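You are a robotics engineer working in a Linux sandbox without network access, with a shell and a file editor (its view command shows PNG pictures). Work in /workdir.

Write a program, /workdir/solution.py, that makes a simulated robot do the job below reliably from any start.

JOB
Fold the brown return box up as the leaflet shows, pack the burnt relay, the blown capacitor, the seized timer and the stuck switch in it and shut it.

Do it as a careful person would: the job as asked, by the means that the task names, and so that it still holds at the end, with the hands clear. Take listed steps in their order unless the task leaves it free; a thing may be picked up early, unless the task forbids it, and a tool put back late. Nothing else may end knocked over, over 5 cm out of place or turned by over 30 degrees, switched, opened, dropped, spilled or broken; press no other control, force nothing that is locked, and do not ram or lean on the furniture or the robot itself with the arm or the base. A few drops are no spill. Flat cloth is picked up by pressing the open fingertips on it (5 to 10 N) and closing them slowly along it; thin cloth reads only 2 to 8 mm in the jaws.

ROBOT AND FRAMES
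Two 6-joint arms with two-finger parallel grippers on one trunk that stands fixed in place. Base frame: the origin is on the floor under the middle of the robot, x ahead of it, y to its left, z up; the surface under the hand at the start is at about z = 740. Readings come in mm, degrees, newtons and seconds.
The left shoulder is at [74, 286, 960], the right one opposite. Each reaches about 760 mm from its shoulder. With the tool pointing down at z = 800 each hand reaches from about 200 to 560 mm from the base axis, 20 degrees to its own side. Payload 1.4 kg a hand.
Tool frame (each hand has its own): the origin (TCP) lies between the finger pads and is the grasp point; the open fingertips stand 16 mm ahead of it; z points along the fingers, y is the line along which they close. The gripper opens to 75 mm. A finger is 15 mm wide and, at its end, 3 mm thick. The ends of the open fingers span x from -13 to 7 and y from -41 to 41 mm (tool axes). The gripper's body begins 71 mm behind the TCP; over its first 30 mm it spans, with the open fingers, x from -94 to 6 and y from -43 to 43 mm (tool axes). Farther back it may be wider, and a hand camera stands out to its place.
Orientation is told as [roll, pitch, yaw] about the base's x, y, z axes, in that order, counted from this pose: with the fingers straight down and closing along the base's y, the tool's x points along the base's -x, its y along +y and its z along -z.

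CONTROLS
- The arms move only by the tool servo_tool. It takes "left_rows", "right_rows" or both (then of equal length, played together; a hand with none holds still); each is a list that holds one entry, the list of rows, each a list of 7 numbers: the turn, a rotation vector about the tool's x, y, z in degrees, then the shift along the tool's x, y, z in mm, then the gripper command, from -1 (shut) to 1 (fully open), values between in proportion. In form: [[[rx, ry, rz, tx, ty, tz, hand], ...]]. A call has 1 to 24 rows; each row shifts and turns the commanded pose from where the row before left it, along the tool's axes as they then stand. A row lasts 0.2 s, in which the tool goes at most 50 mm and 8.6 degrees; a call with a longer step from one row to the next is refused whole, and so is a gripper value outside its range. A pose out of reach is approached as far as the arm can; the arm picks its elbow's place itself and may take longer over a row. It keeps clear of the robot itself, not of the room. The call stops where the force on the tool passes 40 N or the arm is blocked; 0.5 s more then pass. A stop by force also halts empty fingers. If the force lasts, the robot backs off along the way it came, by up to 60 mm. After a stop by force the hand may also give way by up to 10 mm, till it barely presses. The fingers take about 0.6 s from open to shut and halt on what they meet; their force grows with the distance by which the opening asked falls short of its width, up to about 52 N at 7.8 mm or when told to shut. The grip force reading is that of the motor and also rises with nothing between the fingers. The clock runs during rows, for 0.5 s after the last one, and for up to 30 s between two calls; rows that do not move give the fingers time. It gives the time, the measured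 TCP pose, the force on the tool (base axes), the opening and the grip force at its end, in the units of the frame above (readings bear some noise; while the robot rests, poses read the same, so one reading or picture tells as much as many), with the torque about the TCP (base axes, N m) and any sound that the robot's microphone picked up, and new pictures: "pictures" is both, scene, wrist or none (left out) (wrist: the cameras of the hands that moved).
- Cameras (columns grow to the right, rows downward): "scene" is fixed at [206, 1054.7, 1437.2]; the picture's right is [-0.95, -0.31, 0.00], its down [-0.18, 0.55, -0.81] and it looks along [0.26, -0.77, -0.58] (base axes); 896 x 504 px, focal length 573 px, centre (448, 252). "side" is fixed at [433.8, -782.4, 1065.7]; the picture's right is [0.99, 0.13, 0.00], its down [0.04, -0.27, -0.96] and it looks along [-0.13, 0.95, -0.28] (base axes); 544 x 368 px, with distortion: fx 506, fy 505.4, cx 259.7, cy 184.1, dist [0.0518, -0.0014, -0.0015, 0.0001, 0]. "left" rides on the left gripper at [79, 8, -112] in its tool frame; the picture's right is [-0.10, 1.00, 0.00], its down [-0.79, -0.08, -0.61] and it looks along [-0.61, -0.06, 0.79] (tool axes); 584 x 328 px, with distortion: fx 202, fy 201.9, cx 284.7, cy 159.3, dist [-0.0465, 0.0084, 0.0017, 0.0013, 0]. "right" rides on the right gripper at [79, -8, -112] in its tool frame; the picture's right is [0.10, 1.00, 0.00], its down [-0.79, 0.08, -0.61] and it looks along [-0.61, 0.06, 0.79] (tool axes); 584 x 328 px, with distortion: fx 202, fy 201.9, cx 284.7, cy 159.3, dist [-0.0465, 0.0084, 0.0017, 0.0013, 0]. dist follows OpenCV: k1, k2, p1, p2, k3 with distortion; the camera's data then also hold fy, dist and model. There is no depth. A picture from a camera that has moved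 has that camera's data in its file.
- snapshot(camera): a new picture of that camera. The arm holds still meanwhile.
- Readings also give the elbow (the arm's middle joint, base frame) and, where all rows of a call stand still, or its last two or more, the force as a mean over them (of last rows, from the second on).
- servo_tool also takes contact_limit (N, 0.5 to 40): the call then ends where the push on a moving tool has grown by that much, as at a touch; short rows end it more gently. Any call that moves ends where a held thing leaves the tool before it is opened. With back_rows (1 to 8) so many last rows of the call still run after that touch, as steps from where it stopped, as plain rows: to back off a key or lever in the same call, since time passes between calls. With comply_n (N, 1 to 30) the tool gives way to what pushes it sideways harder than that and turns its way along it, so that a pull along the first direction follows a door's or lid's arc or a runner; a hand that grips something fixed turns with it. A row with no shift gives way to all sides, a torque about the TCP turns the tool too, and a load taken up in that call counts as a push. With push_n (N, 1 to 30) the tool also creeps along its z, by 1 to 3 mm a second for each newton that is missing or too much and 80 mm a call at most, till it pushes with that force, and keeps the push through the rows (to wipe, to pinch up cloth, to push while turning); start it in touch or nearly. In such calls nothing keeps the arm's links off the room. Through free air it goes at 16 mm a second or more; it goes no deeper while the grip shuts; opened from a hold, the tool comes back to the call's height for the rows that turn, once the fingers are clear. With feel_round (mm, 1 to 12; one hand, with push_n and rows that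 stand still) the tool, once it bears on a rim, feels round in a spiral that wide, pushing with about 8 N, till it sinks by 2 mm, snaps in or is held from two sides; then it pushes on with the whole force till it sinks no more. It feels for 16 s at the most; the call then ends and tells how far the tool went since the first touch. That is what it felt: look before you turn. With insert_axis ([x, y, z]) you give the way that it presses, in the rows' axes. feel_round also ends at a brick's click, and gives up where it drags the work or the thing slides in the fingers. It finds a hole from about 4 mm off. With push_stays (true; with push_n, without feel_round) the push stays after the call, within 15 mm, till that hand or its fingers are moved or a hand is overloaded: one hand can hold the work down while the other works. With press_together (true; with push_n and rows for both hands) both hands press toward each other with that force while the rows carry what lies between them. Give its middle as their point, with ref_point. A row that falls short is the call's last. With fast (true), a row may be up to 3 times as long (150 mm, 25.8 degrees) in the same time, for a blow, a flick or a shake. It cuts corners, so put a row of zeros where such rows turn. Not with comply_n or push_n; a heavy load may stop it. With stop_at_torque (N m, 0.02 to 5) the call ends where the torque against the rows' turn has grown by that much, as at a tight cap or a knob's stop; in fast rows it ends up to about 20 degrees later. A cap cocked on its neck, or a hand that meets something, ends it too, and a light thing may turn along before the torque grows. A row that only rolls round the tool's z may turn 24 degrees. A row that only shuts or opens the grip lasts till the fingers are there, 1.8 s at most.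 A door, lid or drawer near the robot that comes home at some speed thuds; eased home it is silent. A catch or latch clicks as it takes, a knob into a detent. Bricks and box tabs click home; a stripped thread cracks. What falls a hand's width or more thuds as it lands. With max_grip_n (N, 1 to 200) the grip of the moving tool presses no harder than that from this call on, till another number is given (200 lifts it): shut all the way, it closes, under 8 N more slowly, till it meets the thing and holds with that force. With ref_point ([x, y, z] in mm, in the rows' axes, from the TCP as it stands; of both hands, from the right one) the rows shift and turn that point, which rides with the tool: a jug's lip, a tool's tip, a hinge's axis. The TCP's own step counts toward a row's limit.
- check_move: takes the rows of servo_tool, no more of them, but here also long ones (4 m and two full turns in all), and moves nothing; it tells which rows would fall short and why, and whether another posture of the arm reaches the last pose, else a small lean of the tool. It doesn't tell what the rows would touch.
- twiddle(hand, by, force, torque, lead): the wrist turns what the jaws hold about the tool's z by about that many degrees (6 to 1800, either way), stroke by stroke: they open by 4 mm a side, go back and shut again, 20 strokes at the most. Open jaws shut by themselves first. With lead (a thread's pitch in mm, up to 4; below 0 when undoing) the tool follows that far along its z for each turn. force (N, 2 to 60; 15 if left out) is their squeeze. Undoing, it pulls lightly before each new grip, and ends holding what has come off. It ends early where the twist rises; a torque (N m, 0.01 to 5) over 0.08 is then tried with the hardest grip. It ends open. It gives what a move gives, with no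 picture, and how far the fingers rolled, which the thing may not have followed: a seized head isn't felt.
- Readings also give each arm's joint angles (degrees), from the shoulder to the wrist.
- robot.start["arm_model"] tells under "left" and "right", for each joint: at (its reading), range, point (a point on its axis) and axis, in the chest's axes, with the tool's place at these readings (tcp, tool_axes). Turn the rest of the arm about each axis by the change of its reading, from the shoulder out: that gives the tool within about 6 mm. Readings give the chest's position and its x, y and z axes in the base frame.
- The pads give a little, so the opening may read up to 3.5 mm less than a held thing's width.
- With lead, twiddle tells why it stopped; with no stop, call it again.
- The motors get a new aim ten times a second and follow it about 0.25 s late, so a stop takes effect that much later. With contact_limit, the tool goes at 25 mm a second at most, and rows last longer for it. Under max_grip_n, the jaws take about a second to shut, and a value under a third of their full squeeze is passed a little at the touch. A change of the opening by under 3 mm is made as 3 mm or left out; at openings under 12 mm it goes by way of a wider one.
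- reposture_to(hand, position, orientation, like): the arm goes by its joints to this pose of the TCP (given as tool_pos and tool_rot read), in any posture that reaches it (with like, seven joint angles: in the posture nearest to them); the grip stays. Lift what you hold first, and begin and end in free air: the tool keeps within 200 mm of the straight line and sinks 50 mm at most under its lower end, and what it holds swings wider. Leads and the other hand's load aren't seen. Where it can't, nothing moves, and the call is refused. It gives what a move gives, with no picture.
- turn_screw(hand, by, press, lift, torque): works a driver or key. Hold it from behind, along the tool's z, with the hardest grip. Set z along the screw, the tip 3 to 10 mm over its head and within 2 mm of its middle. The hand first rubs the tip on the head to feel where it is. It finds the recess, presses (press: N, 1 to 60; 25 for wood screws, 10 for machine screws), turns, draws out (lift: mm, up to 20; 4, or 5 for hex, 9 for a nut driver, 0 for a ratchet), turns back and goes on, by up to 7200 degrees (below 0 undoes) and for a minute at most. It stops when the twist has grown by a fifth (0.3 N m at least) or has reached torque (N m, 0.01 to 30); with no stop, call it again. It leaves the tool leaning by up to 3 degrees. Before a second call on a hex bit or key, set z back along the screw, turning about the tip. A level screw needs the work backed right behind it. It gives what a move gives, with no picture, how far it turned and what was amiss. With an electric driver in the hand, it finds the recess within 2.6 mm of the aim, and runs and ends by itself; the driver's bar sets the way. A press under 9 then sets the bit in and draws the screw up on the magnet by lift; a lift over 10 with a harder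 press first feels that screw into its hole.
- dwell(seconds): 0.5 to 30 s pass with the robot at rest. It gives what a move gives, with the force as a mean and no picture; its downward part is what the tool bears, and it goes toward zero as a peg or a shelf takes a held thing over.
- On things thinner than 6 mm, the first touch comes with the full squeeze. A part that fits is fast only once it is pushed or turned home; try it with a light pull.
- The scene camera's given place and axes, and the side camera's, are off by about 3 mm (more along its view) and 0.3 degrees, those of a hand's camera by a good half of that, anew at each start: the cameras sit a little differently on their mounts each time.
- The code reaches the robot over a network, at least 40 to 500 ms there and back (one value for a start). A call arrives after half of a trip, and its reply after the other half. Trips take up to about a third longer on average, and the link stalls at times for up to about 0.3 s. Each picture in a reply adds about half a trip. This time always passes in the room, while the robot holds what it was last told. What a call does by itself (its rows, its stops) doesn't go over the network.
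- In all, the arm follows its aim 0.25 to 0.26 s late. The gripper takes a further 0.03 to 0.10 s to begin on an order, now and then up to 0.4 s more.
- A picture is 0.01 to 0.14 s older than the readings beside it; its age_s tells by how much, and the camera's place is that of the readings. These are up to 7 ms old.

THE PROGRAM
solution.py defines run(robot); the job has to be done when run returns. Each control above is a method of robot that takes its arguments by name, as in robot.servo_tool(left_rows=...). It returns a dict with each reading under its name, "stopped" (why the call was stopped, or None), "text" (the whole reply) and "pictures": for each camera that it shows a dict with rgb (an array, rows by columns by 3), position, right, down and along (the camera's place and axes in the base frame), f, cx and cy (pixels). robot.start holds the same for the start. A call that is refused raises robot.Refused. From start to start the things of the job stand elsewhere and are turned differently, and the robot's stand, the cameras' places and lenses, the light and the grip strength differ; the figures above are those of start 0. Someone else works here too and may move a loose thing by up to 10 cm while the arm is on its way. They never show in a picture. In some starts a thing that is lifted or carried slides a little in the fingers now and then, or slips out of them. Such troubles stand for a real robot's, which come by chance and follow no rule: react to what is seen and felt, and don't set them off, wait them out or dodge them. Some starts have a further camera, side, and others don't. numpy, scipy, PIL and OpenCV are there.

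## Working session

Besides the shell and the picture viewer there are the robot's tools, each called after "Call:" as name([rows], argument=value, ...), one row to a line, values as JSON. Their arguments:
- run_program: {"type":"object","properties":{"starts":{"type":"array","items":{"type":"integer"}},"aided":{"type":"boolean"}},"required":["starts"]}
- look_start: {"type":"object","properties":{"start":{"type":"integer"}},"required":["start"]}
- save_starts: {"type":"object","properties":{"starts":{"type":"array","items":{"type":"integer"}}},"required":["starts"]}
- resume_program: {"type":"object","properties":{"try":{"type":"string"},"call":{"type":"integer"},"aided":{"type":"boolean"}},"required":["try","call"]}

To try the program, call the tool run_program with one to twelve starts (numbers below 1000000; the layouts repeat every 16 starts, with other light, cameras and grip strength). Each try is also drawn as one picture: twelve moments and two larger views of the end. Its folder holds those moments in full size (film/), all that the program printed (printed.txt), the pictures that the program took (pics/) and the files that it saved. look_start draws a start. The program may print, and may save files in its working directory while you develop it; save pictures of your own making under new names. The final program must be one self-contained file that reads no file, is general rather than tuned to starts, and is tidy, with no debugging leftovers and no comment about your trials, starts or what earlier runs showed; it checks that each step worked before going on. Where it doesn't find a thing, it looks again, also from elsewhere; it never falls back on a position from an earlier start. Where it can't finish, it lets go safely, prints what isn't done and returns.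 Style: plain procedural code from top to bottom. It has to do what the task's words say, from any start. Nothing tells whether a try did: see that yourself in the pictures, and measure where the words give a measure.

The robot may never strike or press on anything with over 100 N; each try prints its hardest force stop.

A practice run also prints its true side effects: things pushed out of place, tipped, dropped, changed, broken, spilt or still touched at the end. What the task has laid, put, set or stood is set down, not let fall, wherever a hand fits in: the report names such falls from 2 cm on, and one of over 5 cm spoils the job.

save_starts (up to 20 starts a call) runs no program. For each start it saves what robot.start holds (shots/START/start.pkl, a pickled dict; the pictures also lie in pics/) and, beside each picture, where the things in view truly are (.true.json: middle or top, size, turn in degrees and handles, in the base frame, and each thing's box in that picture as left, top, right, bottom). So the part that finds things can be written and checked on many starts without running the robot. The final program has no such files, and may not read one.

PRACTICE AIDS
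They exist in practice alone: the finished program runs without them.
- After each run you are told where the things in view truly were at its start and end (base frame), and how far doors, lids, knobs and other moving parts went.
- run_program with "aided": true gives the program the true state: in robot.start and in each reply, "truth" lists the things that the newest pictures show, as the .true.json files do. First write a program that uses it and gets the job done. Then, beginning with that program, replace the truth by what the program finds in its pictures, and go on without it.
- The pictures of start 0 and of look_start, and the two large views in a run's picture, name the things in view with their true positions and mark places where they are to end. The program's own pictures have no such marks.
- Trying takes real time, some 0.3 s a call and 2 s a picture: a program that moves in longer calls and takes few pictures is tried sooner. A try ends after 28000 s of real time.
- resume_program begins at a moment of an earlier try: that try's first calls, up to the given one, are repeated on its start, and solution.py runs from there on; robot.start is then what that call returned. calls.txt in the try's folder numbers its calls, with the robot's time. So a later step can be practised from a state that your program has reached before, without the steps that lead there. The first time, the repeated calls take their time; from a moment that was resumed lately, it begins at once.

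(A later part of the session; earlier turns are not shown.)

```bash
cd /workdir; ls -la . p src; wc -l p/*.py src/*.py; cat p/a_arm.py
```

```text
.:
total 120
drwxr-xr-x  9 agent agent  4096 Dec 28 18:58 .
drwxr-xr-x 22 root  root   4096 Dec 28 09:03 ..
-rw-r--r--  1 agent agent  1068 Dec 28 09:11 cam.py
-rw-r--r--  1 agent agent   780 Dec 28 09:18 gview.py
-rw-r--r--  1 agent agent  1487 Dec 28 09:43 kin.py
-rw-r--r--  1 agent agent  1824 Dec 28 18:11 mock.py
-rw-r--r--  1 agent agent   834 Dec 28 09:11 mont.py
drwxr-xr-x  2 agent agent  4096 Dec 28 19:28 p
drwxr-xr-x  2 agent agent  4096 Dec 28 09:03 pics
drwxr-xr-x 50 agent agent  4096 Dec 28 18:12 runs
drwxr-xr-x 18 agent agent  4096 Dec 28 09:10 shots
-rw-r--r--  1 agent agent 34775 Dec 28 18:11 solution.py
drwxr-xr-x  2 agent agent  4096 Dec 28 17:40 src
drwxr-xr-x  3 agent agent  4096 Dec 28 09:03 start0
-rw-r--r--  1 agent agent   629 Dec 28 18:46 t1.py
-rw-r--r--  1 agent agent  1163 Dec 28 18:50 t2.py
-rw-r--r--  1 agent agent  1075 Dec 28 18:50 t3.py
-rw-r--r--  1 agent agent  1050 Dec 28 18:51 t4.py
-rw-r--r--  1 agent agent  1384 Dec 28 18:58 t5.py
drwxr-xr-x  2 agent agent  4096 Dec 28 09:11 v
-rw-r--r--  1 agent agent  1009 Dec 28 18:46 vt.py

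p:
total 64
drwxr-xr-x 2 agent agent  4096 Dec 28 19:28 .
drwxr-xr-x 9 agent agent  4096 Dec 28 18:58 ..
-rw-r--r-- 1 agent agent 11862 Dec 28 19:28 a_arm.py
-rw-r--r-- 1 agent agent 12527 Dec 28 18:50 b_see.py
-rw-r--r-- 1 agent agent 10498 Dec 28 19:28 c_look.py
-rw-r--r-- 1 agent agent 13753 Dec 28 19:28 d_parts.py

src:
total 88
drwxr-xr-x 2 agent agent  4096 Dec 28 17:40 .
drwxr-xr-x 9 agent agent  4096 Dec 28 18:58 ..
-rw-r--r-- 1 agent agent  8750 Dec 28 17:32 dev.py
-rw-r--r-- 1 agent agent  2588 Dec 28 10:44 e1.py
-rw-r--r-- 1 agent agent   409 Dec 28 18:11 e10.py
-rw-r--r-- 1 agent agent  1604 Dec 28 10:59 e2.py
-rw-r--r-- 1 agent agent  1303 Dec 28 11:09 e3.py
-rw-r--r-- 1 agent agent   980 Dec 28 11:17 e4.py
-rw-r--r-- 1 agent agent   826 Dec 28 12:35 e5.py
-rw-r--r-- 1 agent agent   979 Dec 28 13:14 e6.py
-rw-r--r-- 1 agent agent   910 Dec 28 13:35 e7.py
-rw-r--r-- 1 agent agent   573 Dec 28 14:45 e8.py
-rw-r--r-- 1 agent agent   356 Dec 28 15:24 e9.py
-rw-r--r-- 1 agent agent 25616 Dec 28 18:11 fold.py
  309 p/a_arm.py
  236 p/b_see.py
  235 p/c_look.py
  277 p/d_parts.py
  156 src/dev.py
   39 src/e1.py
    8 src/e10.py
   23 src/e2.py
   19 src/e3.py
   15 src/e4.py
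   11 src/e5.py
   15 src/e6.py
   14 src/e7.py
   11 src/e8.py
    7 src/e9.py
  343 src/fold.py
 1718 total
"""Folds the return box as its leaflet shows, packs the four failed parts and shuts it.

Lengths are in mm, angles in degrees, forces in N. Points of the box are told as (u, v, z):
u across it to the right, v from the middle of its floor toward the lid, z up from the table.
"""
from itertools import product
from types import SimpleNamespace

import cv2
import numpy as np
from scipy.spatial.transform import Rotation

TABLE = 740.0
UP = np.array([0.0, 0.0, 1.0])
HANDS = ('left', 'right')
SIGN = {'left': -1, 'right': 1}
OTHER = {'left': 'right', 'right': 'left'}
DOWN = np.diag([-1.0, 1.0, -1.0])       # tool axes with the fingers straight down
TIP = np.array([0.0, 0.0, 16.0])        # the shut fingertips, in tool axes
STIFFNESS = np.array([80, 80, 80, 10, 10, 10.0])        # of the joints, N m per radian
LIMITS = np.array([[-148, 173], [-88, 118], [2, 175], [-88, 88], [2, 178], [-118, 118.0]])
EASY = LIMITS + np.array([[6, -6], [6, -6], [40, -8], [4, -4], [6, -6], [5, -5]])

BULK = np.array([(x, y * side, z) for side in (-1, 1) for x, y, z in (      # corners of a hand and its camera
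    (96, 29, -99), (110, 29, -117), (76, 29, -143), (-96, 45, -71), (6, 45, -71), (6, 45, -130), (-80, 45, -130))])

S = SimpleNamespace()       # all that the program knows at the moment


class Trouble(Exception):
    """A step that could not be done."""


# ---------------------------------------------------------------- geometry

def unit(v):
    v = np.asarray(v, float)
    return v / np.linalg.norm(v, axis=-1, keepdims=True)


def cos(a):
    return np.cos(np.radians(a))


def sin(a):
    return np.sin(np.radians(a))


def heading(v):
    return np.degrees(np.arctan2(v[1], v[0]))


def way(a):
    return np.array([cos(a), sin(a), 0.0])


def wrap(a, period=360):
    return (a + period / 2) % period - period / 2


def turn(axis, a):
    return Rotation.from_rotvec(unit(axis) * np.radians(a)).as_matrix()


def upright(yaw=0, lean=0, toward=(1, 0, 0)):
    """Tool axes with the fingers down and turned by yaw, their tips then swung toward a side."""
    return turn(np.cross(toward, UP), lean) @ turn(UP, yaw) @ DOWN


def shoulder(hand):
    return np.array([60.0, -300.0 * SIGN[hand], TABLE])


def across(hand, place, line, lean=0, toward=None):
    """Tool axes with the jaws closing along a line, the tips swung against it by lean."""
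    facing = heading(place - shoulder(hand))
    yaw = facing + wrap(heading(line) - 90 - facing, 180)
    return upright(yaw, lean, -line if toward is None else toward)


# ---------------------------------------------------------------- the arms

def arm_pose(hand, q):
    """TCP, tool axes, and a point and the axis of each joint, at the joint angles q."""
    s = SIGN[hand]
    points = np.array([[60, 0, 919], [80, 0, 960], [80, 0, 1224], [325, 0, 1284], [365, 0, 1210],
                       [325, 0, 1174.7], [280.8, 0, 1043.7]]) - [0, 300 * s, 0]
    axes = np.array([[0, 0, s], [0, 1, 0], [0, 1, 0], [0, 1, 0], [-s, 0, 0], [0, 0, -s]], float)
    turns = Rotation.from_rotvec(axes * np.radians(q - [0, 0, 90, 90, 90, 0])[:, None]).as_matrix()
    R, t, at, along = np.eye(3), np.zeros(3), [], []
    for point, axis, T in zip(points, axes, turns):
        at.append(R @ point + t)
        along.append(R @ axis)
        R, t = R @ T, t + R @ (point - T @ point)
    return R @ points[6] + t, R @ DOWN, np.array(at), np.array(along)


def joints(hand):
    return np.array(S.reply[hand + '_joint angles'], float)[[0, 1, 3, 4, 5, 6]]


def converge(hand, tcp, R, q):
    """Joint angles near q for a pose, and by how much they miss it."""
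    q = np.array(q, float)
    for _ in range(40):
        p, Q, at, along = arm_pose(hand, q)
        miss = np.r_[tcp - p, 200 * Rotation.from_matrix(R @ Q.T).as_rotvec()]
        if np.linalg.norm(miss) < 0.05:
            break
        J = np.vstack([np.cross(along, p - at).T, 200 * along.T])
        step = np.degrees(np.linalg.solve(J.T @ J + 50 * np.eye(6), J.T @ miss))
        q = np.clip(q + step * min(1, 20 / np.abs(step).max()), *LIMITS.T)
    return q, np.linalg.norm(miss)


def posture(hand, place, R, ref=TIP):
    """Joint angles that put the tool's point ref at a place, and by how much they miss it."""
    facing = heading(place - shoulder(hand))
    roll = np.clip(wrap(facing - heading(R[:, 1]) + 90) * SIGN[hand], -110, 110)
    return converge(hand, place - R @ ref, R, [facing * SIGN[hand], 20, 90, 70, 90, roll])


def reaches(hand, place, R, ref=TIP):
    """Whether the arm takes a pose with ease, its hand clear of the table and of the robot's cross beam."""
    x, _, z = (place + (BULK - ref) @ R.T).T
    if z.min() < TABLE + 8 or np.any((x < 143) & (z < TABLE + 180)):
        return False
    q, miss = posture(hand, np.asarray(place, float), R, ref)
    return miss < 0.5 and np.all(q > EASY[:, 0]) and np.all(q < EASY[:, 1])


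def swing_to_reach(hand, axis, poses, ref=TIP, most=40):
    """The least turn about an axis that lets the arm reach all the poses."""
    for a in sorted(range(-most, most + 1, 5), key=abs):
        T = turn(axis, a)
        if all(reaches(hand, place, T @ R, ref) for place, R in poses):
            return T
    raise Trouble('the %s hand cannot reach its work' % hand)


def read_pose(hand):
    R = Rotation.from_euler('xyz', S.reply[hand + '_tool_rot'], degrees=True).as_matrix() @ DOWN
    return np.array(S.reply[hand + '_tool_pos'], float), R


def tip(hand, ref=TIP):
    p, R = read_pose(hand)
    return p + R @ ref


def aim(hand, ref=TIP):
    p, R = S.command[hand]
    return p + R @ ref


def force(hand):
    return np.array(S.reply[hand + '_force'], float)


def opening(hand):
    return S.reply[hand + '_opening']


def pad(R, side, gap):
    """The end of the finger that lies toward a side, in tool axes, with the jaws open by gap."""
    return TIP + [0, np.sign(R[:, 1] @ side) * gap / 2, 0]


def to(place, R=None, gap=None, rows=0):
    """A waypoint; what is None stays as it is."""
    return place, R, gap, rows


def pressing(hand, place, R, F, ref=TIP, gap=None, rows=0):
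    """The waypoint that makes the soft arm press with the force F while it rests at a place."""
    q, _ = posture(hand, place, R, ref)
    p0, Q0, at, along = arm_pose(hand, q)
    p, Q, _, _ = arm_pose(hand, q + np.degrees(np.cross(along, place - at) @ F / 1000 / STIFFNESS))
    return to(place + p + Q @ ref - p0 - Q0 @ ref, Q @ Q0.T @ R, gap, rows)


def spread(hand, path, ref, step, swing):
    """Poses of the TCP and openings, one for each row, along the waypoints of the point ref."""
    (p, R), gap = S.command[hand], S.gap[hand]
    poses = []
    for place, Q, new_gap, rows in path:
        start = p + R @ ref
        place = start if place is None else np.asarray(place, float)
        new_gap = gap if new_gap is None else new_gap
        twist = Rotation.from_matrix(R.T @ (R if Q is None else Q)).as_rotvec()
        far, angle = np.linalg.norm(place - start), np.degrees(np.linalg.norm(twist))
        n = int(max(rows - 1, far / step - 0.01, angle / swing, (far + angle) / 48, 0)) + 1
        for k in np.arange(1, n + 1) / n:
            Rk = R @ Rotation.from_rotvec(twist * k).as_matrix()
            poses.append((start + (place - start) * k - Rk @ ref, Rk, gap + (new_gap - gap) * k))
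        p, R, gap = poses[-1]
    return poses


def play(plans, **options):
    """Sends the poses of one hand or both as rows. Tells whether they all ran."""
    total = max(map(len, plans.values()))
    S.heard = ''
    for first in range(0, total, 24):
        rows = {}
        for hand, poses in plans.items():
            rows[hand + '_rows'] = [[]]
            for k in range(first, min(first + 24, total)):
                (p, R), (q, Q, gap) = S.command[hand], poses[min(k, len(poses) - 1)]
                twist = np.degrees(Rotation.from_matrix(R.T @ Q).as_rotvec())
                row = [*twist, *(R.T @ (q - p)), np.clip(gap / 37.5 - 1, -1, 1)]
                rows[hand + '_rows'][0].append([float(x) for x in row])
                S.command[hand], S.gap[hand] = (q, Q), gap
        S.reply = S.robot.servo_tool(**rows, **options)
        S.heard += S.reply['text']
        for hand in plans:
            if S.reply['stopped'] or hand + ' hand out of reach' in S.reply['text']:
                S.command[hand] = read_pose(hand)
        if S.reply['stopped']:
            return False
    return True


def move(hand, path, ref=TIP, step=25, swing=8, **options):
    return play({hand: spread(hand, path, ref, step, swing)}, **options)


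def route(hand, place, R, gap=None, ref=TIP, clear=100):
    """Waypoints up to a clear height, over by the joints, and down to a place."""
    start, Q = aim(hand, ref), S.command[hand][1]
    a, b = (p + UP * max(0, TABLE + clear - p[2]) for p in (start, np.asarray(place, float)))
    qa, _ = converge(hand, a - Q @ ref, Q, joints(hand))
    qb, miss = posture(hand, b, R, ref)
    if miss > 2:
        raise Trouble('the %s hand cannot reach its work' % hand)
    path = [to(a)] if a[2] > start[2] + 1 else []
    n = int(np.abs(qb - qa).max() / 7) + 1
    for k in range(1, n):
        p, Q, _, _ = arm_pose(hand, qa + (qb - qa) * k / n)
        p = p + Q @ ref
        path.append(to([p[0], p[1], np.clip(p[2], min(a[2], b[2]), max(a[2], b[2]) + 30)], Q))
    return path + [to(b, R, gap)] + ([to(place)] if b[2] > place[2] + 1 else [])


def go(hand, place, R, gap=None, ref=TIP, clear=100):
    """Takes a hand through free air to a place."""
    for _ in range(2):
        move(hand, route(hand, place, R, gap, ref, clear), ref, step=40, swing=8.4)
        if np.linalg.norm(tip(hand, ref) - place) < 25:
            return
    raise Trouble('the %s hand was stopped on its way' % hand)


def go_both(left, right, clear=100):
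    """Takes both hands through free air, each to its (place, axes, opening)."""
    goals = dict(zip(HANDS, (left, right)))
    play({hand: spread(hand, route(hand, *goal, clear=clear), TIP, 40, 8.4) for hand, goal in goals.items()})
    for hand, goal in goals.items():
        if np.linalg.norm(tip(hand) - goal[0]) > 25:
            go(hand, *goal, clear=clear)


def lag(hand, ref=TIP):
    """How far the command is ahead of where the hand has got to."""
    return aim(hand, ref) - tip(hand, ref)


def settle(hand, place, ref=TIP):
    """Makes up for what a hand in free air falls short of a place."""
    if np.linalg.norm(place - tip(hand, ref)) > 2.5:
        move(hand, [to(place + lag(hand, ref))], ref, step=15)


def grip(hand, newtons):
    move(hand, [to(None, gap=0)], max_grip_n=newtons)
    return opening(hand)


def release(hand, gap, away):
    """Opens the jaws where the hand is and draws it away."""
    move(hand, [to(None, gap=gap), to(tip(hand) + away)], step=20)


def resting(hand):
    """A place, axes and opening that keep a hand out of the way and out of the pictures."""
    return np.array([215.0, -420.0 * SIGN[hand], TABLE + 190]), upright(-35 * SIGN[hand]), 0


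def rest(hand):
    if np.linalg.norm(tip(hand) - resting(hand)[0]) > 40:
        go(hand, *resting(hand), clear=150)


def pin(hand, place, toward, push=14, lean=26, shove=0, above=25):
    """Holds the card down with the shut fingers, which lean away from the other hand."""
    R = across(hand, place, toward, lean, toward)
    R = swing_to_reach(hand, toward, [(place + 90 * UP, R), (place + 30 * toward, R)]) @ R
    go(hand, place + above * UP, R, 0)
    ahead = lag(hand) * [1, 1, 0]
    S.pinned[hand] = place, R
    if not move(hand, [to(place + ahead - 3 * UP), pressing(hand, place + ahead, R, shove * toward - push * UP)],
                step=12):
        raise Trouble('the %s hand could not hold the card down' % hand)


def unpin(hand):
    if hand in S.pinned:
        place, R = S.pinned.pop(hand)
        move(hand, [to(tip(hand) - 5 * UP, R), to(place + 100 * UP)])
```

```bash
cd /workdir; cat p/b_see.py
```

```text
# ---------------------------------------------------------------- the blank

def block(u0, u1, v0, v1):
    return [(u0, v0), (u1, v0), (u1, v1), (u0, v1)]


def list_panels():
    """Name, parent, a point of the crease, the way out from it and the outline, all as it lies flat."""
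    panels = [('floor', None, (0, 0), (0, 1), block(-91.5, 91.5, -81.5, 81.5)),
              ('front wall', 'floor', (0, -81.7), (0, -1), block(-92.5, 92.5, -130.8, -81.7)),
              ('wall top', 'front wall', (0, -130.8), (0, -1), block(-88, 88, -137.4, -130.8)),
              ('inner wall', 'wall top', (0, -137.4), (0, -1), block(-86.5, 86.5, -183.5, -137.4)),
              ('back wall', 'floor', (0, 81.5), (0, 1), block(-90, 90, 81.5, 130.4)),
              ('lid', 'back wall', (0, 130.4), (0, 1), block(-86.7, 86.7, 130.4, 283.7)),
              ('flap', 'lid', (0, 283.7), (0, 1), [(-82, 283.7), (82, 283.7), (70, 324), (-70, 324)])]
    for side, s in SIGN.items():
        for name, parent, (u, v), (du, dv), outline in (
                ('side', 'floor', (91.5, 0), (1, 0), block(91.5, 140.5, -78.3, 78.3)),
                ('front ear', side + ' side', (0, -78.3), (0, -1), [(95.5, -137), (129, -137), (138.5, -119),
                                                                    (138.5, -78.3), (95.5, -78.3)]),
                ('back ear', side + ' side', (0, 78.3), (0, 1), [(94.5, 78.3), (139, 78.3), (139, 115),
                                                                 (128, 134), (94.5, 134)]),
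                ('wing', 'lid', (86.7, 0), (1, 0), [(86.7, 136), (104, 145), (118, 161), (128.5, 182),
                                                    (128.5, 260), (86.7, 276)])):
            panels.append((side + ' ' + name, parent, (s * u, v), (s * du, dv),
                           [(s * a, b) for a, b in outline[::s]]))
    return panels


def list_edges():
    """Points along all outlines with their panel and direction, and each outline as half planes."""
    owner, points, along, fences = [], [], [], np.zeros((len(PANELS), 8, 3))
    for k, panel in enumerate(PANELS):
        corners = np.c_[panel[4], np.zeros(len(panel[4]))]
        for j, (a, b) in enumerate(zip(corners, np.roll(corners, -1, 0))):
            n = max(1, round(np.linalg.norm(b - a) / 7))
            out = np.cross(unit(b - a), UP)
            fences[k, j] = out[0], out[1], -out @ a
            owner += [k] * n
            points += [a + (b - a) * (i + 0.5) / n for i in range(n)]
            along += [unit(b - a)] * n
    return np.array(owner), np.array(points), np.array(along), fences


def line_of(name):
    """A panel and all that it hangs on."""
    return [] if name is None else [name] + line_of(PANELS[NAMES.index(name)][1])


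PANELS = list_panels()
NAMES = [panel[0] for panel in PANELS]
OWNER, EDGE, EDGE_WAY, FENCES = list_edges()
HANGS_ON = np.array([[other in line_of(name) for other in NAMES] for name in NAMES])
CREASE = np.array([(*panel[2], 0) for panel in PANELS], float)
AXIS = np.cross([(*panel[3], 0) for panel in PANELS], UP)
FOLDS = 6       # a fit's figures: x, y, z of the box, the camera's turn, the box's heading, the folds


def panel_frames(fit, pivot):
    """Turn and shift that take each panel from the flat blank to where a camera sees it."""
    turns = Rotation.from_rotvec(AXIS * np.radians(fit[FOLDS:])[:, None]).as_matrix()
    error = Rotation.from_rotvec(np.radians(fit[3:6])).as_matrix()
    R, t = [error @ turn(UP, fit[FOLDS] - 90)], [pivot + error @ (fit[:3] + 1.5 * UP - pivot)]
    for k in range(1, len(PANELS)):
        j = NAMES.index(PANELS[k][1])
        R.append(R[j] @ turns[k])
        t.append(t[j] + R[j] @ (CREASE[k] - turns[k] @ CREASE[k]))
    return np.array(R), np.array(t)


def first_hits(R, t, eye, rays):
    """The nearest panel on each ray (-1 for none) and how far off it is."""
    start = np.einsum('kji,kj->ki', R, eye - t)
    local = np.einsum('kji,nj->kni', R, rays)
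    far = -start[:, None, 2] / (local[..., 2] + 1e-9)
    points = start[:, None] + far[..., None] * local
    points[..., 2] = 1
    far[((points @ FENCES.transpose(0, 2, 1)).max(2) > 0.4) | (far < 0)] = 1e6
    return np.where(far.min(0) < 1e6, far.argmin(0), -1), far.min(0)


# ---------------------------------------------------------------- pictures

def project(view, points):
    """Column and row of points; far outside the picture for those that the camera cannot see."""
    d = np.asarray(points, float) - view.position
    z = d @ view.along
    x, y = d @ view.right / np.maximum(z, 1), d @ view.down / np.maximum(z, 1)
    r2 = np.minimum(x * x + y * y, 6)
    k1, k2, p1, p2, k3 = view.dist
    g = 1 + r2 * (k1 + r2 * (k2 + r2 * k3))
    x, y = x * g + 2 * p1 * x * y + p2 * (r2 + 2 * x * x), y * g + p1 * (r2 + 2 * y * y) + 2 * p2 * x * y
    pixels = np.stack([view.f * x + view.cx - 0.5, view.fy * y + view.cy - 0.5], -1)
    return np.where((z > 1)[..., None], np.clip(pixels, -9000, 9000), -9000).astype(np.float32)


def sample(view, image, points):
    """The image's values at a grid of points; 0 outside it."""
    return cv2.remap(image, project(view, points), None, cv2.INTER_LINEAR)


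def robot_hulls(hand, margin):
    """Convex clouds of points that cover a hand and its arm."""
    p, R = read_pose(hand)
    _, _, at, _ = arm_pose(hand, joints(hand))
    half = opening(hand) / 2
    hulls = [[(x, s * (half + y), z) for x, z, thick in ((7, 17, 3), (-7, 17, 3), (9, -72, 26), (-82, -72, 26))
              for y in (0, thick)] for s in (-1, 1)]
    hulls.append([(x, y, z) for x in (-96, 4) for y in (-52, 52) for z in (-65, -101)])
    hulls = [p + np.array(hull, float) @ R.T for hull in hulls]
    balls = unit([(x, y, z) for x in (-1, 0, 1) for y in (-1, 0, 1) for z in (-1, 0, 1) if x or y or z])
    hulls = [(hull[:, None] + margin * balls).reshape(-1, 3) for hull in hulls]
    if margin > 3:
        neck, eye = p + R @ [-44, 0, -115], p + R @ [85, 0, -122]
        for a, b, radius in ((neck, at[4], 42), (neck, eye, 16), (eye, eye, 26), (at[3], at[3], 55),
                             (at[3], at[2], 45), (at[2], at[1], 50), (at[1], at[0], 60)):
            hulls.append(np.vstack([a + (radius + margin) * balls, b + (radius + margin) * balls]))
    return hulls


def table_grid(x0, x1, y0, y1, step, height=0):
    x, y = np.meshgrid(np.arange(x0, x1, step), np.arange(y0, y1, step), indexing='ij')
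    return np.stack([x, y, np.full(x.shape, TABLE + height)], -1)


def make_view(camera, picture):
    """A picture with its camera's data, and maps of what is free of the robot and what is card."""
    view = SimpleNamespace(camera=camera, **{'fy': picture['f'], 'dist': np.zeros(5), **picture})
    view.pivot = tip(camera) if camera in HANDS else np.array(view.position, float)
    view.free = np.ones(view.rgb.shape[:2], np.float32)
    for hand in HANDS:
        for hull in robot_hulls(hand, 2 if hand == camera else 8):
            hull = hull[(hull - view.position) @ view.along > 25]
            if len(hull) > 2:
                cv2.fillConvexPoly(view.free, cv2.convexHull(project(view, hull).astype(np.int32)), 0)
    rgb = cv2.GaussianBlur(view.rgb.astype(np.float32), (0, 0), 0.7)
    grid = table_grid(300, 720, -450, 300, 6)
    seen = sample(view, rgb, grid)[sample(view, view.free, grid) > 0.99]
    seen = seen if len(seen) > 200 else rgb.reshape(-1, 3)
    warmth = (seen[:, 0] - seen[:, 2]) / (seen[:, 0] + seen[:, 2] + 12)
    grey = seen[warmth < max(0.1, np.percentile(warmth, 10))]
    white = np.median(grey[grey.sum(1) >= np.median(grey.sum(1))], 0)
    view.colour = rgb / white
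    red, blue = view.colour[..., 0], view.colour[..., 2]
    view.card = np.clip(((red - blue) / (red + blue + 0.08) - 0.03) / 0.12, 0, 1)
    view.light = np.log(view.colour.mean(2) + 0.08)
    return view


def take_view(camera):
    S.reply = S.robot.snapshot(camera=camera)
    return make_view(camera, S.reply['pictures'][camera])


# ---------------------------------------------------------------- fitting the box to a picture

def visible_edges(view, fit):
    """The outline points that a view should show. Their normals are a pixel long and point off the card."""
    R, t = panel_frames(fit, view.pivot)
    points = np.einsum('nij,nj->ni', R[OWNER], EDGE) + t[OWNER]
    keep = np.flatnonzero(sample(view, view.free, points[None])[0] > 0.99)
    far = np.linalg.norm(points[keep] - view.position, axis=1)
    keep = keep[first_hits(R, t, view.position, unit(points[keep] - view.position))[1] > far - 6]
    points, owner = points[keep], OWNER[keep]
    rays = unit(points - view.position)
    pixel = ((points - view.position) @ view.along / view.f)[:, None]
    along = np.einsum('nij,nj->ni', R[owner], EDGE_WAY[keep])
    normal = unit(np.cross(along, rays) + 1e-9)
    a, b = (first_hits(R, t, view.position, unit(points + s * normal * (2.5 * pixel + 2) - view.position))[0]
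            for s in (-1, 1))
    faces = [R[k, :, 2] * np.sign((R[k, :, 2] * rays).sum(1))[:, None] for k in (a, b)]
    rim = (a < 0) != (b < 0)
    ridge = (a >= 0) & (b >= 0) & ((faces[0] * faces[1]).sum(1) < 0.75)
    normal[a < 0] *= -1
    points = points + normal * (1.5 * rim * np.abs((R[owner, :, 2] * normal).sum(1)))[:, None]
    use = rim | ridge
    return SimpleNamespace(points=points[use], normal=(normal * pixel)[use], along=(along * pixel)[use],
                           owner=owner[use], rim=rim[use], R=R, t=t)


def edge_strength(view, edges, reach):
    """How much each place along each normal, up to reach pixels either way, looks like its edge."""
    steps = np.arange(-reach - 2, reach + 3)[:, None]
    line = edges.points[:, None] + steps * edges.normal[:, None]
    maps = np.dstack([view.card, view.light, view.free])
    card, light, free = np.moveaxis(
        sum(sample(view, maps, line + s * edges.along[:, None]) for s in (-1.5, 0, 1.5)) / 3, 2, 0)
    rim = (card[:, :-4] + card[:, 1:-3] - card[:, 3:-1] - card[:, 4:]) / 2
    ridge = np.tanh(3.5 * np.abs(light[:, 1:-3] - light[:, 3:-1])) * np.minimum(card[:, :-4], card[:, 4:])
    strength = np.where(edges.rim[:, None], np.maximum(rim, 0), 0.8 * ridge)
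    return strength * (np.minimum(free[:, :-4], free[:, 4:]) > 0.99)


def edge_slopes(view, fit, edges):
    """By how many pixels each edge point moves along its normal for each of the fit's figures."""
    normal = edges.normal / (edges.normal ** 2).sum(1)[:, None]
    axes = np.einsum('kij,kj->ki', edges.R, np.vstack([UP, AXIS[1:]]))
    pivots = np.einsum('kij,kj->ki', edges.R, CREASE) + edges.t
    folds = (np.cross(edges.points[:, None] - pivots, normal[:, None]) * axes).sum(2) * HANGS_ON[edges.owner]
    return np.hstack([normal, np.radians(np.cross(edges.points - view.pivot, normal)), np.radians(folds)])


def refine(view, start, guess, doubt, narrowing=(1, 0.7, 0.45, 0.3, 0.2, 0.1, 0.05, 0.02)):
    """Moves a fit from start till the model's edges lie on the picture's, held back by guess and doubt."""
    fit, left = start.copy(), doubt
    for k in narrowing:
        edges = visible_edges(view, fit)
        if len(edges.rim) < 8:
            break
        J = edge_slopes(view, fit, edges)
        width = np.clip(1.3 * k * np.linalg.norm(J * doubt, axis=1), 1.5, 16)
        reach = int(2 * width.max()) + 1
        steps = np.arange(-reach, reach + 1)
        strength = edge_strength(view, edges, reach)
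        liked = strength * np.exp(-0.5 * (steps / width[:, None]) ** 2)
        near = strength ** 3 * (np.abs(steps - steps[liked.argmax(1)][:, None]) <= 2)
        offset = near @ steps / (near.sum(1) + 1e-9)
        trust = np.clip(2 * near.max(1) ** (1 / 3) - 0.4, 0, 1) * (liked.max(1) > 0.05)
        trust *= np.where(edges.rim, 1, 0.5) / (2 + width ** 2 / 4)
        change = np.zeros(len(fit))
        for scale in (1.5, 0.8, 0.5):
            weight = trust / (1 + ((offset - J @ change) / (scale * width + 0.4)) ** 2) ** 2
            A = J.T @ (weight[:, None] * J) + np.diag(doubt ** -2.0)
            change = np.linalg.solve(A, J.T @ (weight * offset) + (guess - fit) / doubt ** 2)
        fit, left = fit + change, np.sqrt(np.diag(np.linalg.inv(A)))
    return fit, left


def support(view, fit):
    """For each outline point in view: how well the picture bears it out, its panel, and whether it is a rim."""
    edges = visible_edges(view, fit)
    if len(edges.rim) < 8:
        return np.zeros(1), np.zeros(1, int), np.ones(1, bool)
    return np.clip(edge_strength(view, edges, 1).max(1) / 0.5, 0, 1), edges.owner, edges.rim
```

```bash
cd /workdir; cat p/c_look.py
```

```text
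def merit(view, fit):
    good, _, rim = support(view, fit)
    return ((good - 0.4) * np.where(rim, 1, 0.6)).sum()


def believable(view, fit):
    good, _, rim = support(view, fit)
    return good[rim].sum() > 14 and good[rim].mean() > 0.6


def search(view, fit, spin, far):
    """Fits, within spin and far of the one given, whose shadows on the table cover most card and least else."""
    cell, half = 5, 76
    x, y = fit[:2] - far - cell * half
    size = 2 * (far + cell * half) + 1
    evidence = sample(view, (2 * view.card - 1) * view.free, table_grid(x, x + size, y, y + size, cell))
    found = []
    for change in np.arange(-spin, spin + 1, 5):
        trial = fit.copy()
        trial[FOLDS] += change
        shape = np.zeros((2 * half + 1, 2 * half + 1), np.uint8)
        for panel, R, t in zip(PANELS, *panel_frames(trial, view.pivot)):
            rays = np.array(panel[4], float) @ R[:, :2].T + t - view.position
            shadow = view.position + rays * ((TABLE - view.position[2]) / np.minimum(rays[:, 2:], -20))
            cv2.fillConvexPoly(shape, np.round((shadow - fit[:3])[:, 1::-1] / cell + half).astype(np.int32), 1)
        pattern = 2.0 * shape - cv2.dilate(shape, np.ones((9, 9)))
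        _, score, _, (j, i) = cv2.minMaxLoc(cv2.matchTemplate(evidence, pattern.astype(np.float32), cv2.TM_CCORR))
        trial[:2] += np.array([i, j]) * cell - far
        found.append((score, trial))
    return [trial for _, trial in sorted(found, key=lambda item: -item[0])[:5]]


def fit_view(view, shift=8, spin=1.5, unsure=()):
    """The best fit of the box near where it is believed to be; unsure gives folds with their ranges."""
    guess = S.fit.copy()
    guess[2:6] = TABLE, 0, 0, S.twist.get(view.camera, 0)
    tilt = (4, 3, 3, 2) if view.camera in HANDS else (1, 0.01, 0.01, 0.01)
    doubt = np.r_[shift, shift, tilt, spin, np.where(S.creased[1:], 3, 0.3)]
    loose = doubt.copy()
    for name, low, high in unsure:
        loose[FOLDS + NAMES.index(name)] = min(8, (high - low) / 4)
    fit, _ = refine(view, guess, guess, loose)
    good, _, rim = support(view, fit)
    if good[rim].sum() < 0.85 * rim.sum():
        starts = [guess + np.pad(1.5 * shift * way(a)[:2], (0, len(guess) - 2)) for a in range(45, 360, 90)]
        fit = max([fit] + [refine(view, start, guess, loose)[0] for start in starts], key=lambda f: merit(view, f))
    for name, low, high in unsure:
        k = FOLDS + NAMES.index(name)
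        trials = [np.r_[fit[:k], a, fit[k + 1:]] for a in (fit[k], *np.arange(low, high + 1, 4))]
        fit = max(trials, key=lambda f: merit(view, f) - 0.02 * abs(f[k] - guess[k]))
        guess[k], doubt[k] = fit[k], 5
    return refine(view, fit, guess, doubt, (0.2, 0.1, 0.05))[0] if unsure else fit


def believe(fit):
    S.fit, S.origin, S.heading = fit, fit[:3], fit[FOLDS]
    S.U, S.V = way(S.heading - 90), way(S.heading)


def locate(view, spin=30, far=130):
    """Looks for the box farther afield in one view. Tells whether it is there."""
    before, fits = S.fit, []
    for trial in search(view, np.r_[S.fit[:2], TABLE, 0, 0, 0, S.fit[FOLDS:]], spin, far):
        S.fit = trial
        fits.append(fit_view(view, 10, 4))
    fit = max(fits, key=lambda f: merit(view, f))
    found = believable(view, fit)
    believe(fit if found else before)
    return found


def look(camera, shift=8, spin=1.5, unsure=()):
    """Takes a picture and finds the box as that camera has it; a box far from its place stops the step."""
    view = take_view(camera)
    before = S.origin
    fit = fit_view(view, shift, spin, unsure)
    if not believable(view, fit):
        if not locate(view if camera == 'scene' else take_view('scene')):
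            find_again()
            raise Trouble('the box was lost from sight')
        fit = fit_view(view, 12, 2, unsure)
    if believable(view, fit):
        believe(fit)
        if camera in HANDS:
            S.twist[camera] += 0.5 * (fit[5] - S.twist[camera])
    if np.linalg.norm((S.origin - before)[:2]) > 25 + 2 * shift:
        raise Trouble('the box has been moved')


def find_again():
    """Looks for the box from above with each camera in turn."""
    for hand in HANDS:
        unpin(hand)
        rest(hand)
    if locate(take_view('scene'), 90, 200):
        return
    for hand in HANDS:
        go(hand, *lookout(hand), clear=200)
        if locate(take_view(hand), 90, 200):
            return
    raise Trouble('the box is not to be seen')


def lookout(hand, k=0):
    """A place, axes and opening from which a hand's camera sees much of the table."""
    x, y, lean = ((300, 150, 15), (410, 130, -5), (310, 340, 5))[k]
    return np.array([x, -y * SIGN[hand], TABLE + 210]), upright(0, lean, (-1, 0, 0)), 75


def at(u, v, z=0):
    return S.origin + u * S.U + v * S.V + z * UP


def in_box(point):
    return np.array([S.U, S.V, UP]) @ (point - S.origin)


def fold(name):
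    return S.fit[FOLDS + NAMES.index(name)]


def expect(name, angle):
    S.fit[FOLDS + NAMES.index(name)] = angle
    S.creased[NAMES.index(name)] = True


def on_panel(name, u, v, lift=0, folds=()):
    """Where a point of the flat blank is now, or would be with some folds at other angles."""
    fit = np.r_[S.fit[:3], 0, 0, 0, S.fit[FOLDS:]]
    for other, angle in dict(folds).items():
        fit[FOLDS + NAMES.index(other)] = angle
    R, t = panel_frames(fit, S.origin)
    return R[NAMES.index(name)] @ [u, v, lift] + t[NAMES.index(name)]


# ---------------------------------------------------------------- finding the parts

PARTS = {'burnt relay': (40, 32, (5, 8)),       # length, width, and the middle as told from the red label
         'blown capacitor': (47, 33, (0, 7)),
         'seized timer': (54, 44, (11, 11)),
         'stuck switch': (42, 26, (0, 0))}
PART_TOP = 20.5


def righted(view, error):
    """The view with its camera turned back by the error found for it."""
    T = Rotation.from_rotvec(np.radians(error)).as_matrix().T
    return SimpleNamespace(**{**vars(view), 'position': view.pivot + T @ (view.position - view.pivot),
                              'right': T @ view.right, 'down': T @ view.down, 'along': T @ view.along})


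def redness(colour):
    red, green, blue = np.moveaxis(colour, -1, 0)
    return (red - green - np.maximum(green - blue, 0)) / (red + green + 0.15)


def red_marks(view, x0, x1, y0, y1, height=PART_TOP):
    """Middle, direction, length and breadth of each red patch at the height of a part's top."""
    grid = table_grid(x0, x1, y0, y1, 1, height)
    red = cv2.GaussianBlur(sample(view, redness(view.colour) * view.free, grid), (0, 0), 1.5)
    count, labels, stats, _ = cv2.connectedComponentsWithStats((red > 0.055).astype(np.uint8))
    marks = []
    for k in range(1, count):
        if 50 < stats[k, 4] < 650:
            inside = labels == k
            points = grid[inside & (red > 0.4 * np.percentile(red[inside], 90))]
            spreads, axes = np.linalg.eigh(np.cov(points[:, :2].T))
            marks.append((points.mean(0), heading(axes[:, 1]), *np.sqrt(12 * np.abs(spreads[::-1]))))
    return marks


def patch(view, image, middle, yaw, xs, ys):
    x, y = np.meshgrid(xs, ys, indexing='ij')
    return sample(view, image, middle + x[..., None] * way(yaw) + y[..., None] * way(yaw + 90))


def outline_merit(view, middle, yaw, length, width):
    """How well a top of that size, lying there, is marked out by edges and free of them inside."""
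    logs = np.log(patch(view, view.colour, middle, yaw, np.arange(-34, 35), np.arange(-34, 35)) + 0.08)
    a, b, total = round(length / 2), round(width / 2), 0
    for image, a, b in ((logs, a, b), (logs.transpose(1, 0, 2), b, a)):
        steps = np.tanh(5 * np.abs(image[3:] - image[:-3]).max(2))[:, 37 - b:32 + b]
        lines = np.percentile(steps, 30, axis=1)
        total += lines[31 - a:35 - a].max() + lines[31 + a:35 + a].max() - lines[37 - a:29 + a].mean()
    return total / 4


def parts_near(view, place, far=130, height=PART_TOP):
    """The parts that a close view shows round a place: name, middle and direction of each."""
    parts = []
    for label, yaw, length, breadth in red_marks(view, place[0] - far, place[0] + far,
                                                 place[1] - far, place[1] + far, height):
        if not (17 < length < 34 and length > 1.6 * breadth):
            continue
        red, _, blue = np.median(patch(view, view.colour, label, yaw, np.arange(-16, 17), [-9, 9]), (0, 1))
        options = []
        for name, (long, wide, (dx, dy)) in PARTS.items():
            for a in yaw + np.array([0, -5, 5, 180, 175, 185]):
                middle = label + dx * way(a) + dy * way(a + 90)
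                dot = redness(patch(view, view.colour, label, a, np.arange(23, 28), np.arange(18, 23))).mean() > 0.1
                sign = {'seized timer': 2 * dot - 1, 'stuck switch': 2 * (blue - red > 0.15 * (blue + red)) - 1}
                options.append((outline_merit(view, middle, a, long, wide) + 0.6 * sign.get(name, 0), name, middle, a))
        score, name, middle, a = max(options, key=lambda option: option[0])
        if score > 0.25:
            parts.append(SimpleNamespace(name=name, place=middle * [1, 1, 0] + TABLE * UP, yaw=a, score=score))
    return sorted(parts, key=lambda part: np.linalg.norm((part.place - place)[:2]))


def spot_parts(views, right_end):
    """Rough places of the parts in distant views."""
    spots = []
    for view in views:
        for middle, _, length, _ in red_marks(view, 130, 780, right_end, 240):
            ring = patch(view, view.colour, middle, 0, [-45, 0, 45], [-45, 0, 45]).reshape(-1, 3)
            plain = (np.ptp(ring, axis=1) < 0.2 * ring.max(1)) & (ring.min(1) > 0.2)
            if length < 40 and plain.sum() >= 3 and on_free_ground(middle):
                spots.append((np.linalg.norm(middle - view.position) / view.f, middle - PART_TOP * UP))
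    places = []
    for _, place in sorted(spots, key=lambda spot: spot[0]):
        if all(np.linalg.norm(place - other) > 42 for other in places):
            places.append(place)
    return places


def upright_view(view):
    """A hand camera's view, set right by the box if that is in it."""
    fit = fit_view(view, 10, 0.5)
    return righted(view, fit[3:6]) if believable(view, fit) else view


def on_free_ground(points):
    """Whether points keep out of the far left of the table, where the leaflet stands, or within the blank's first place."""
    return (points[..., None, :2] <= S.bounds).all(-1).any(-1)
```

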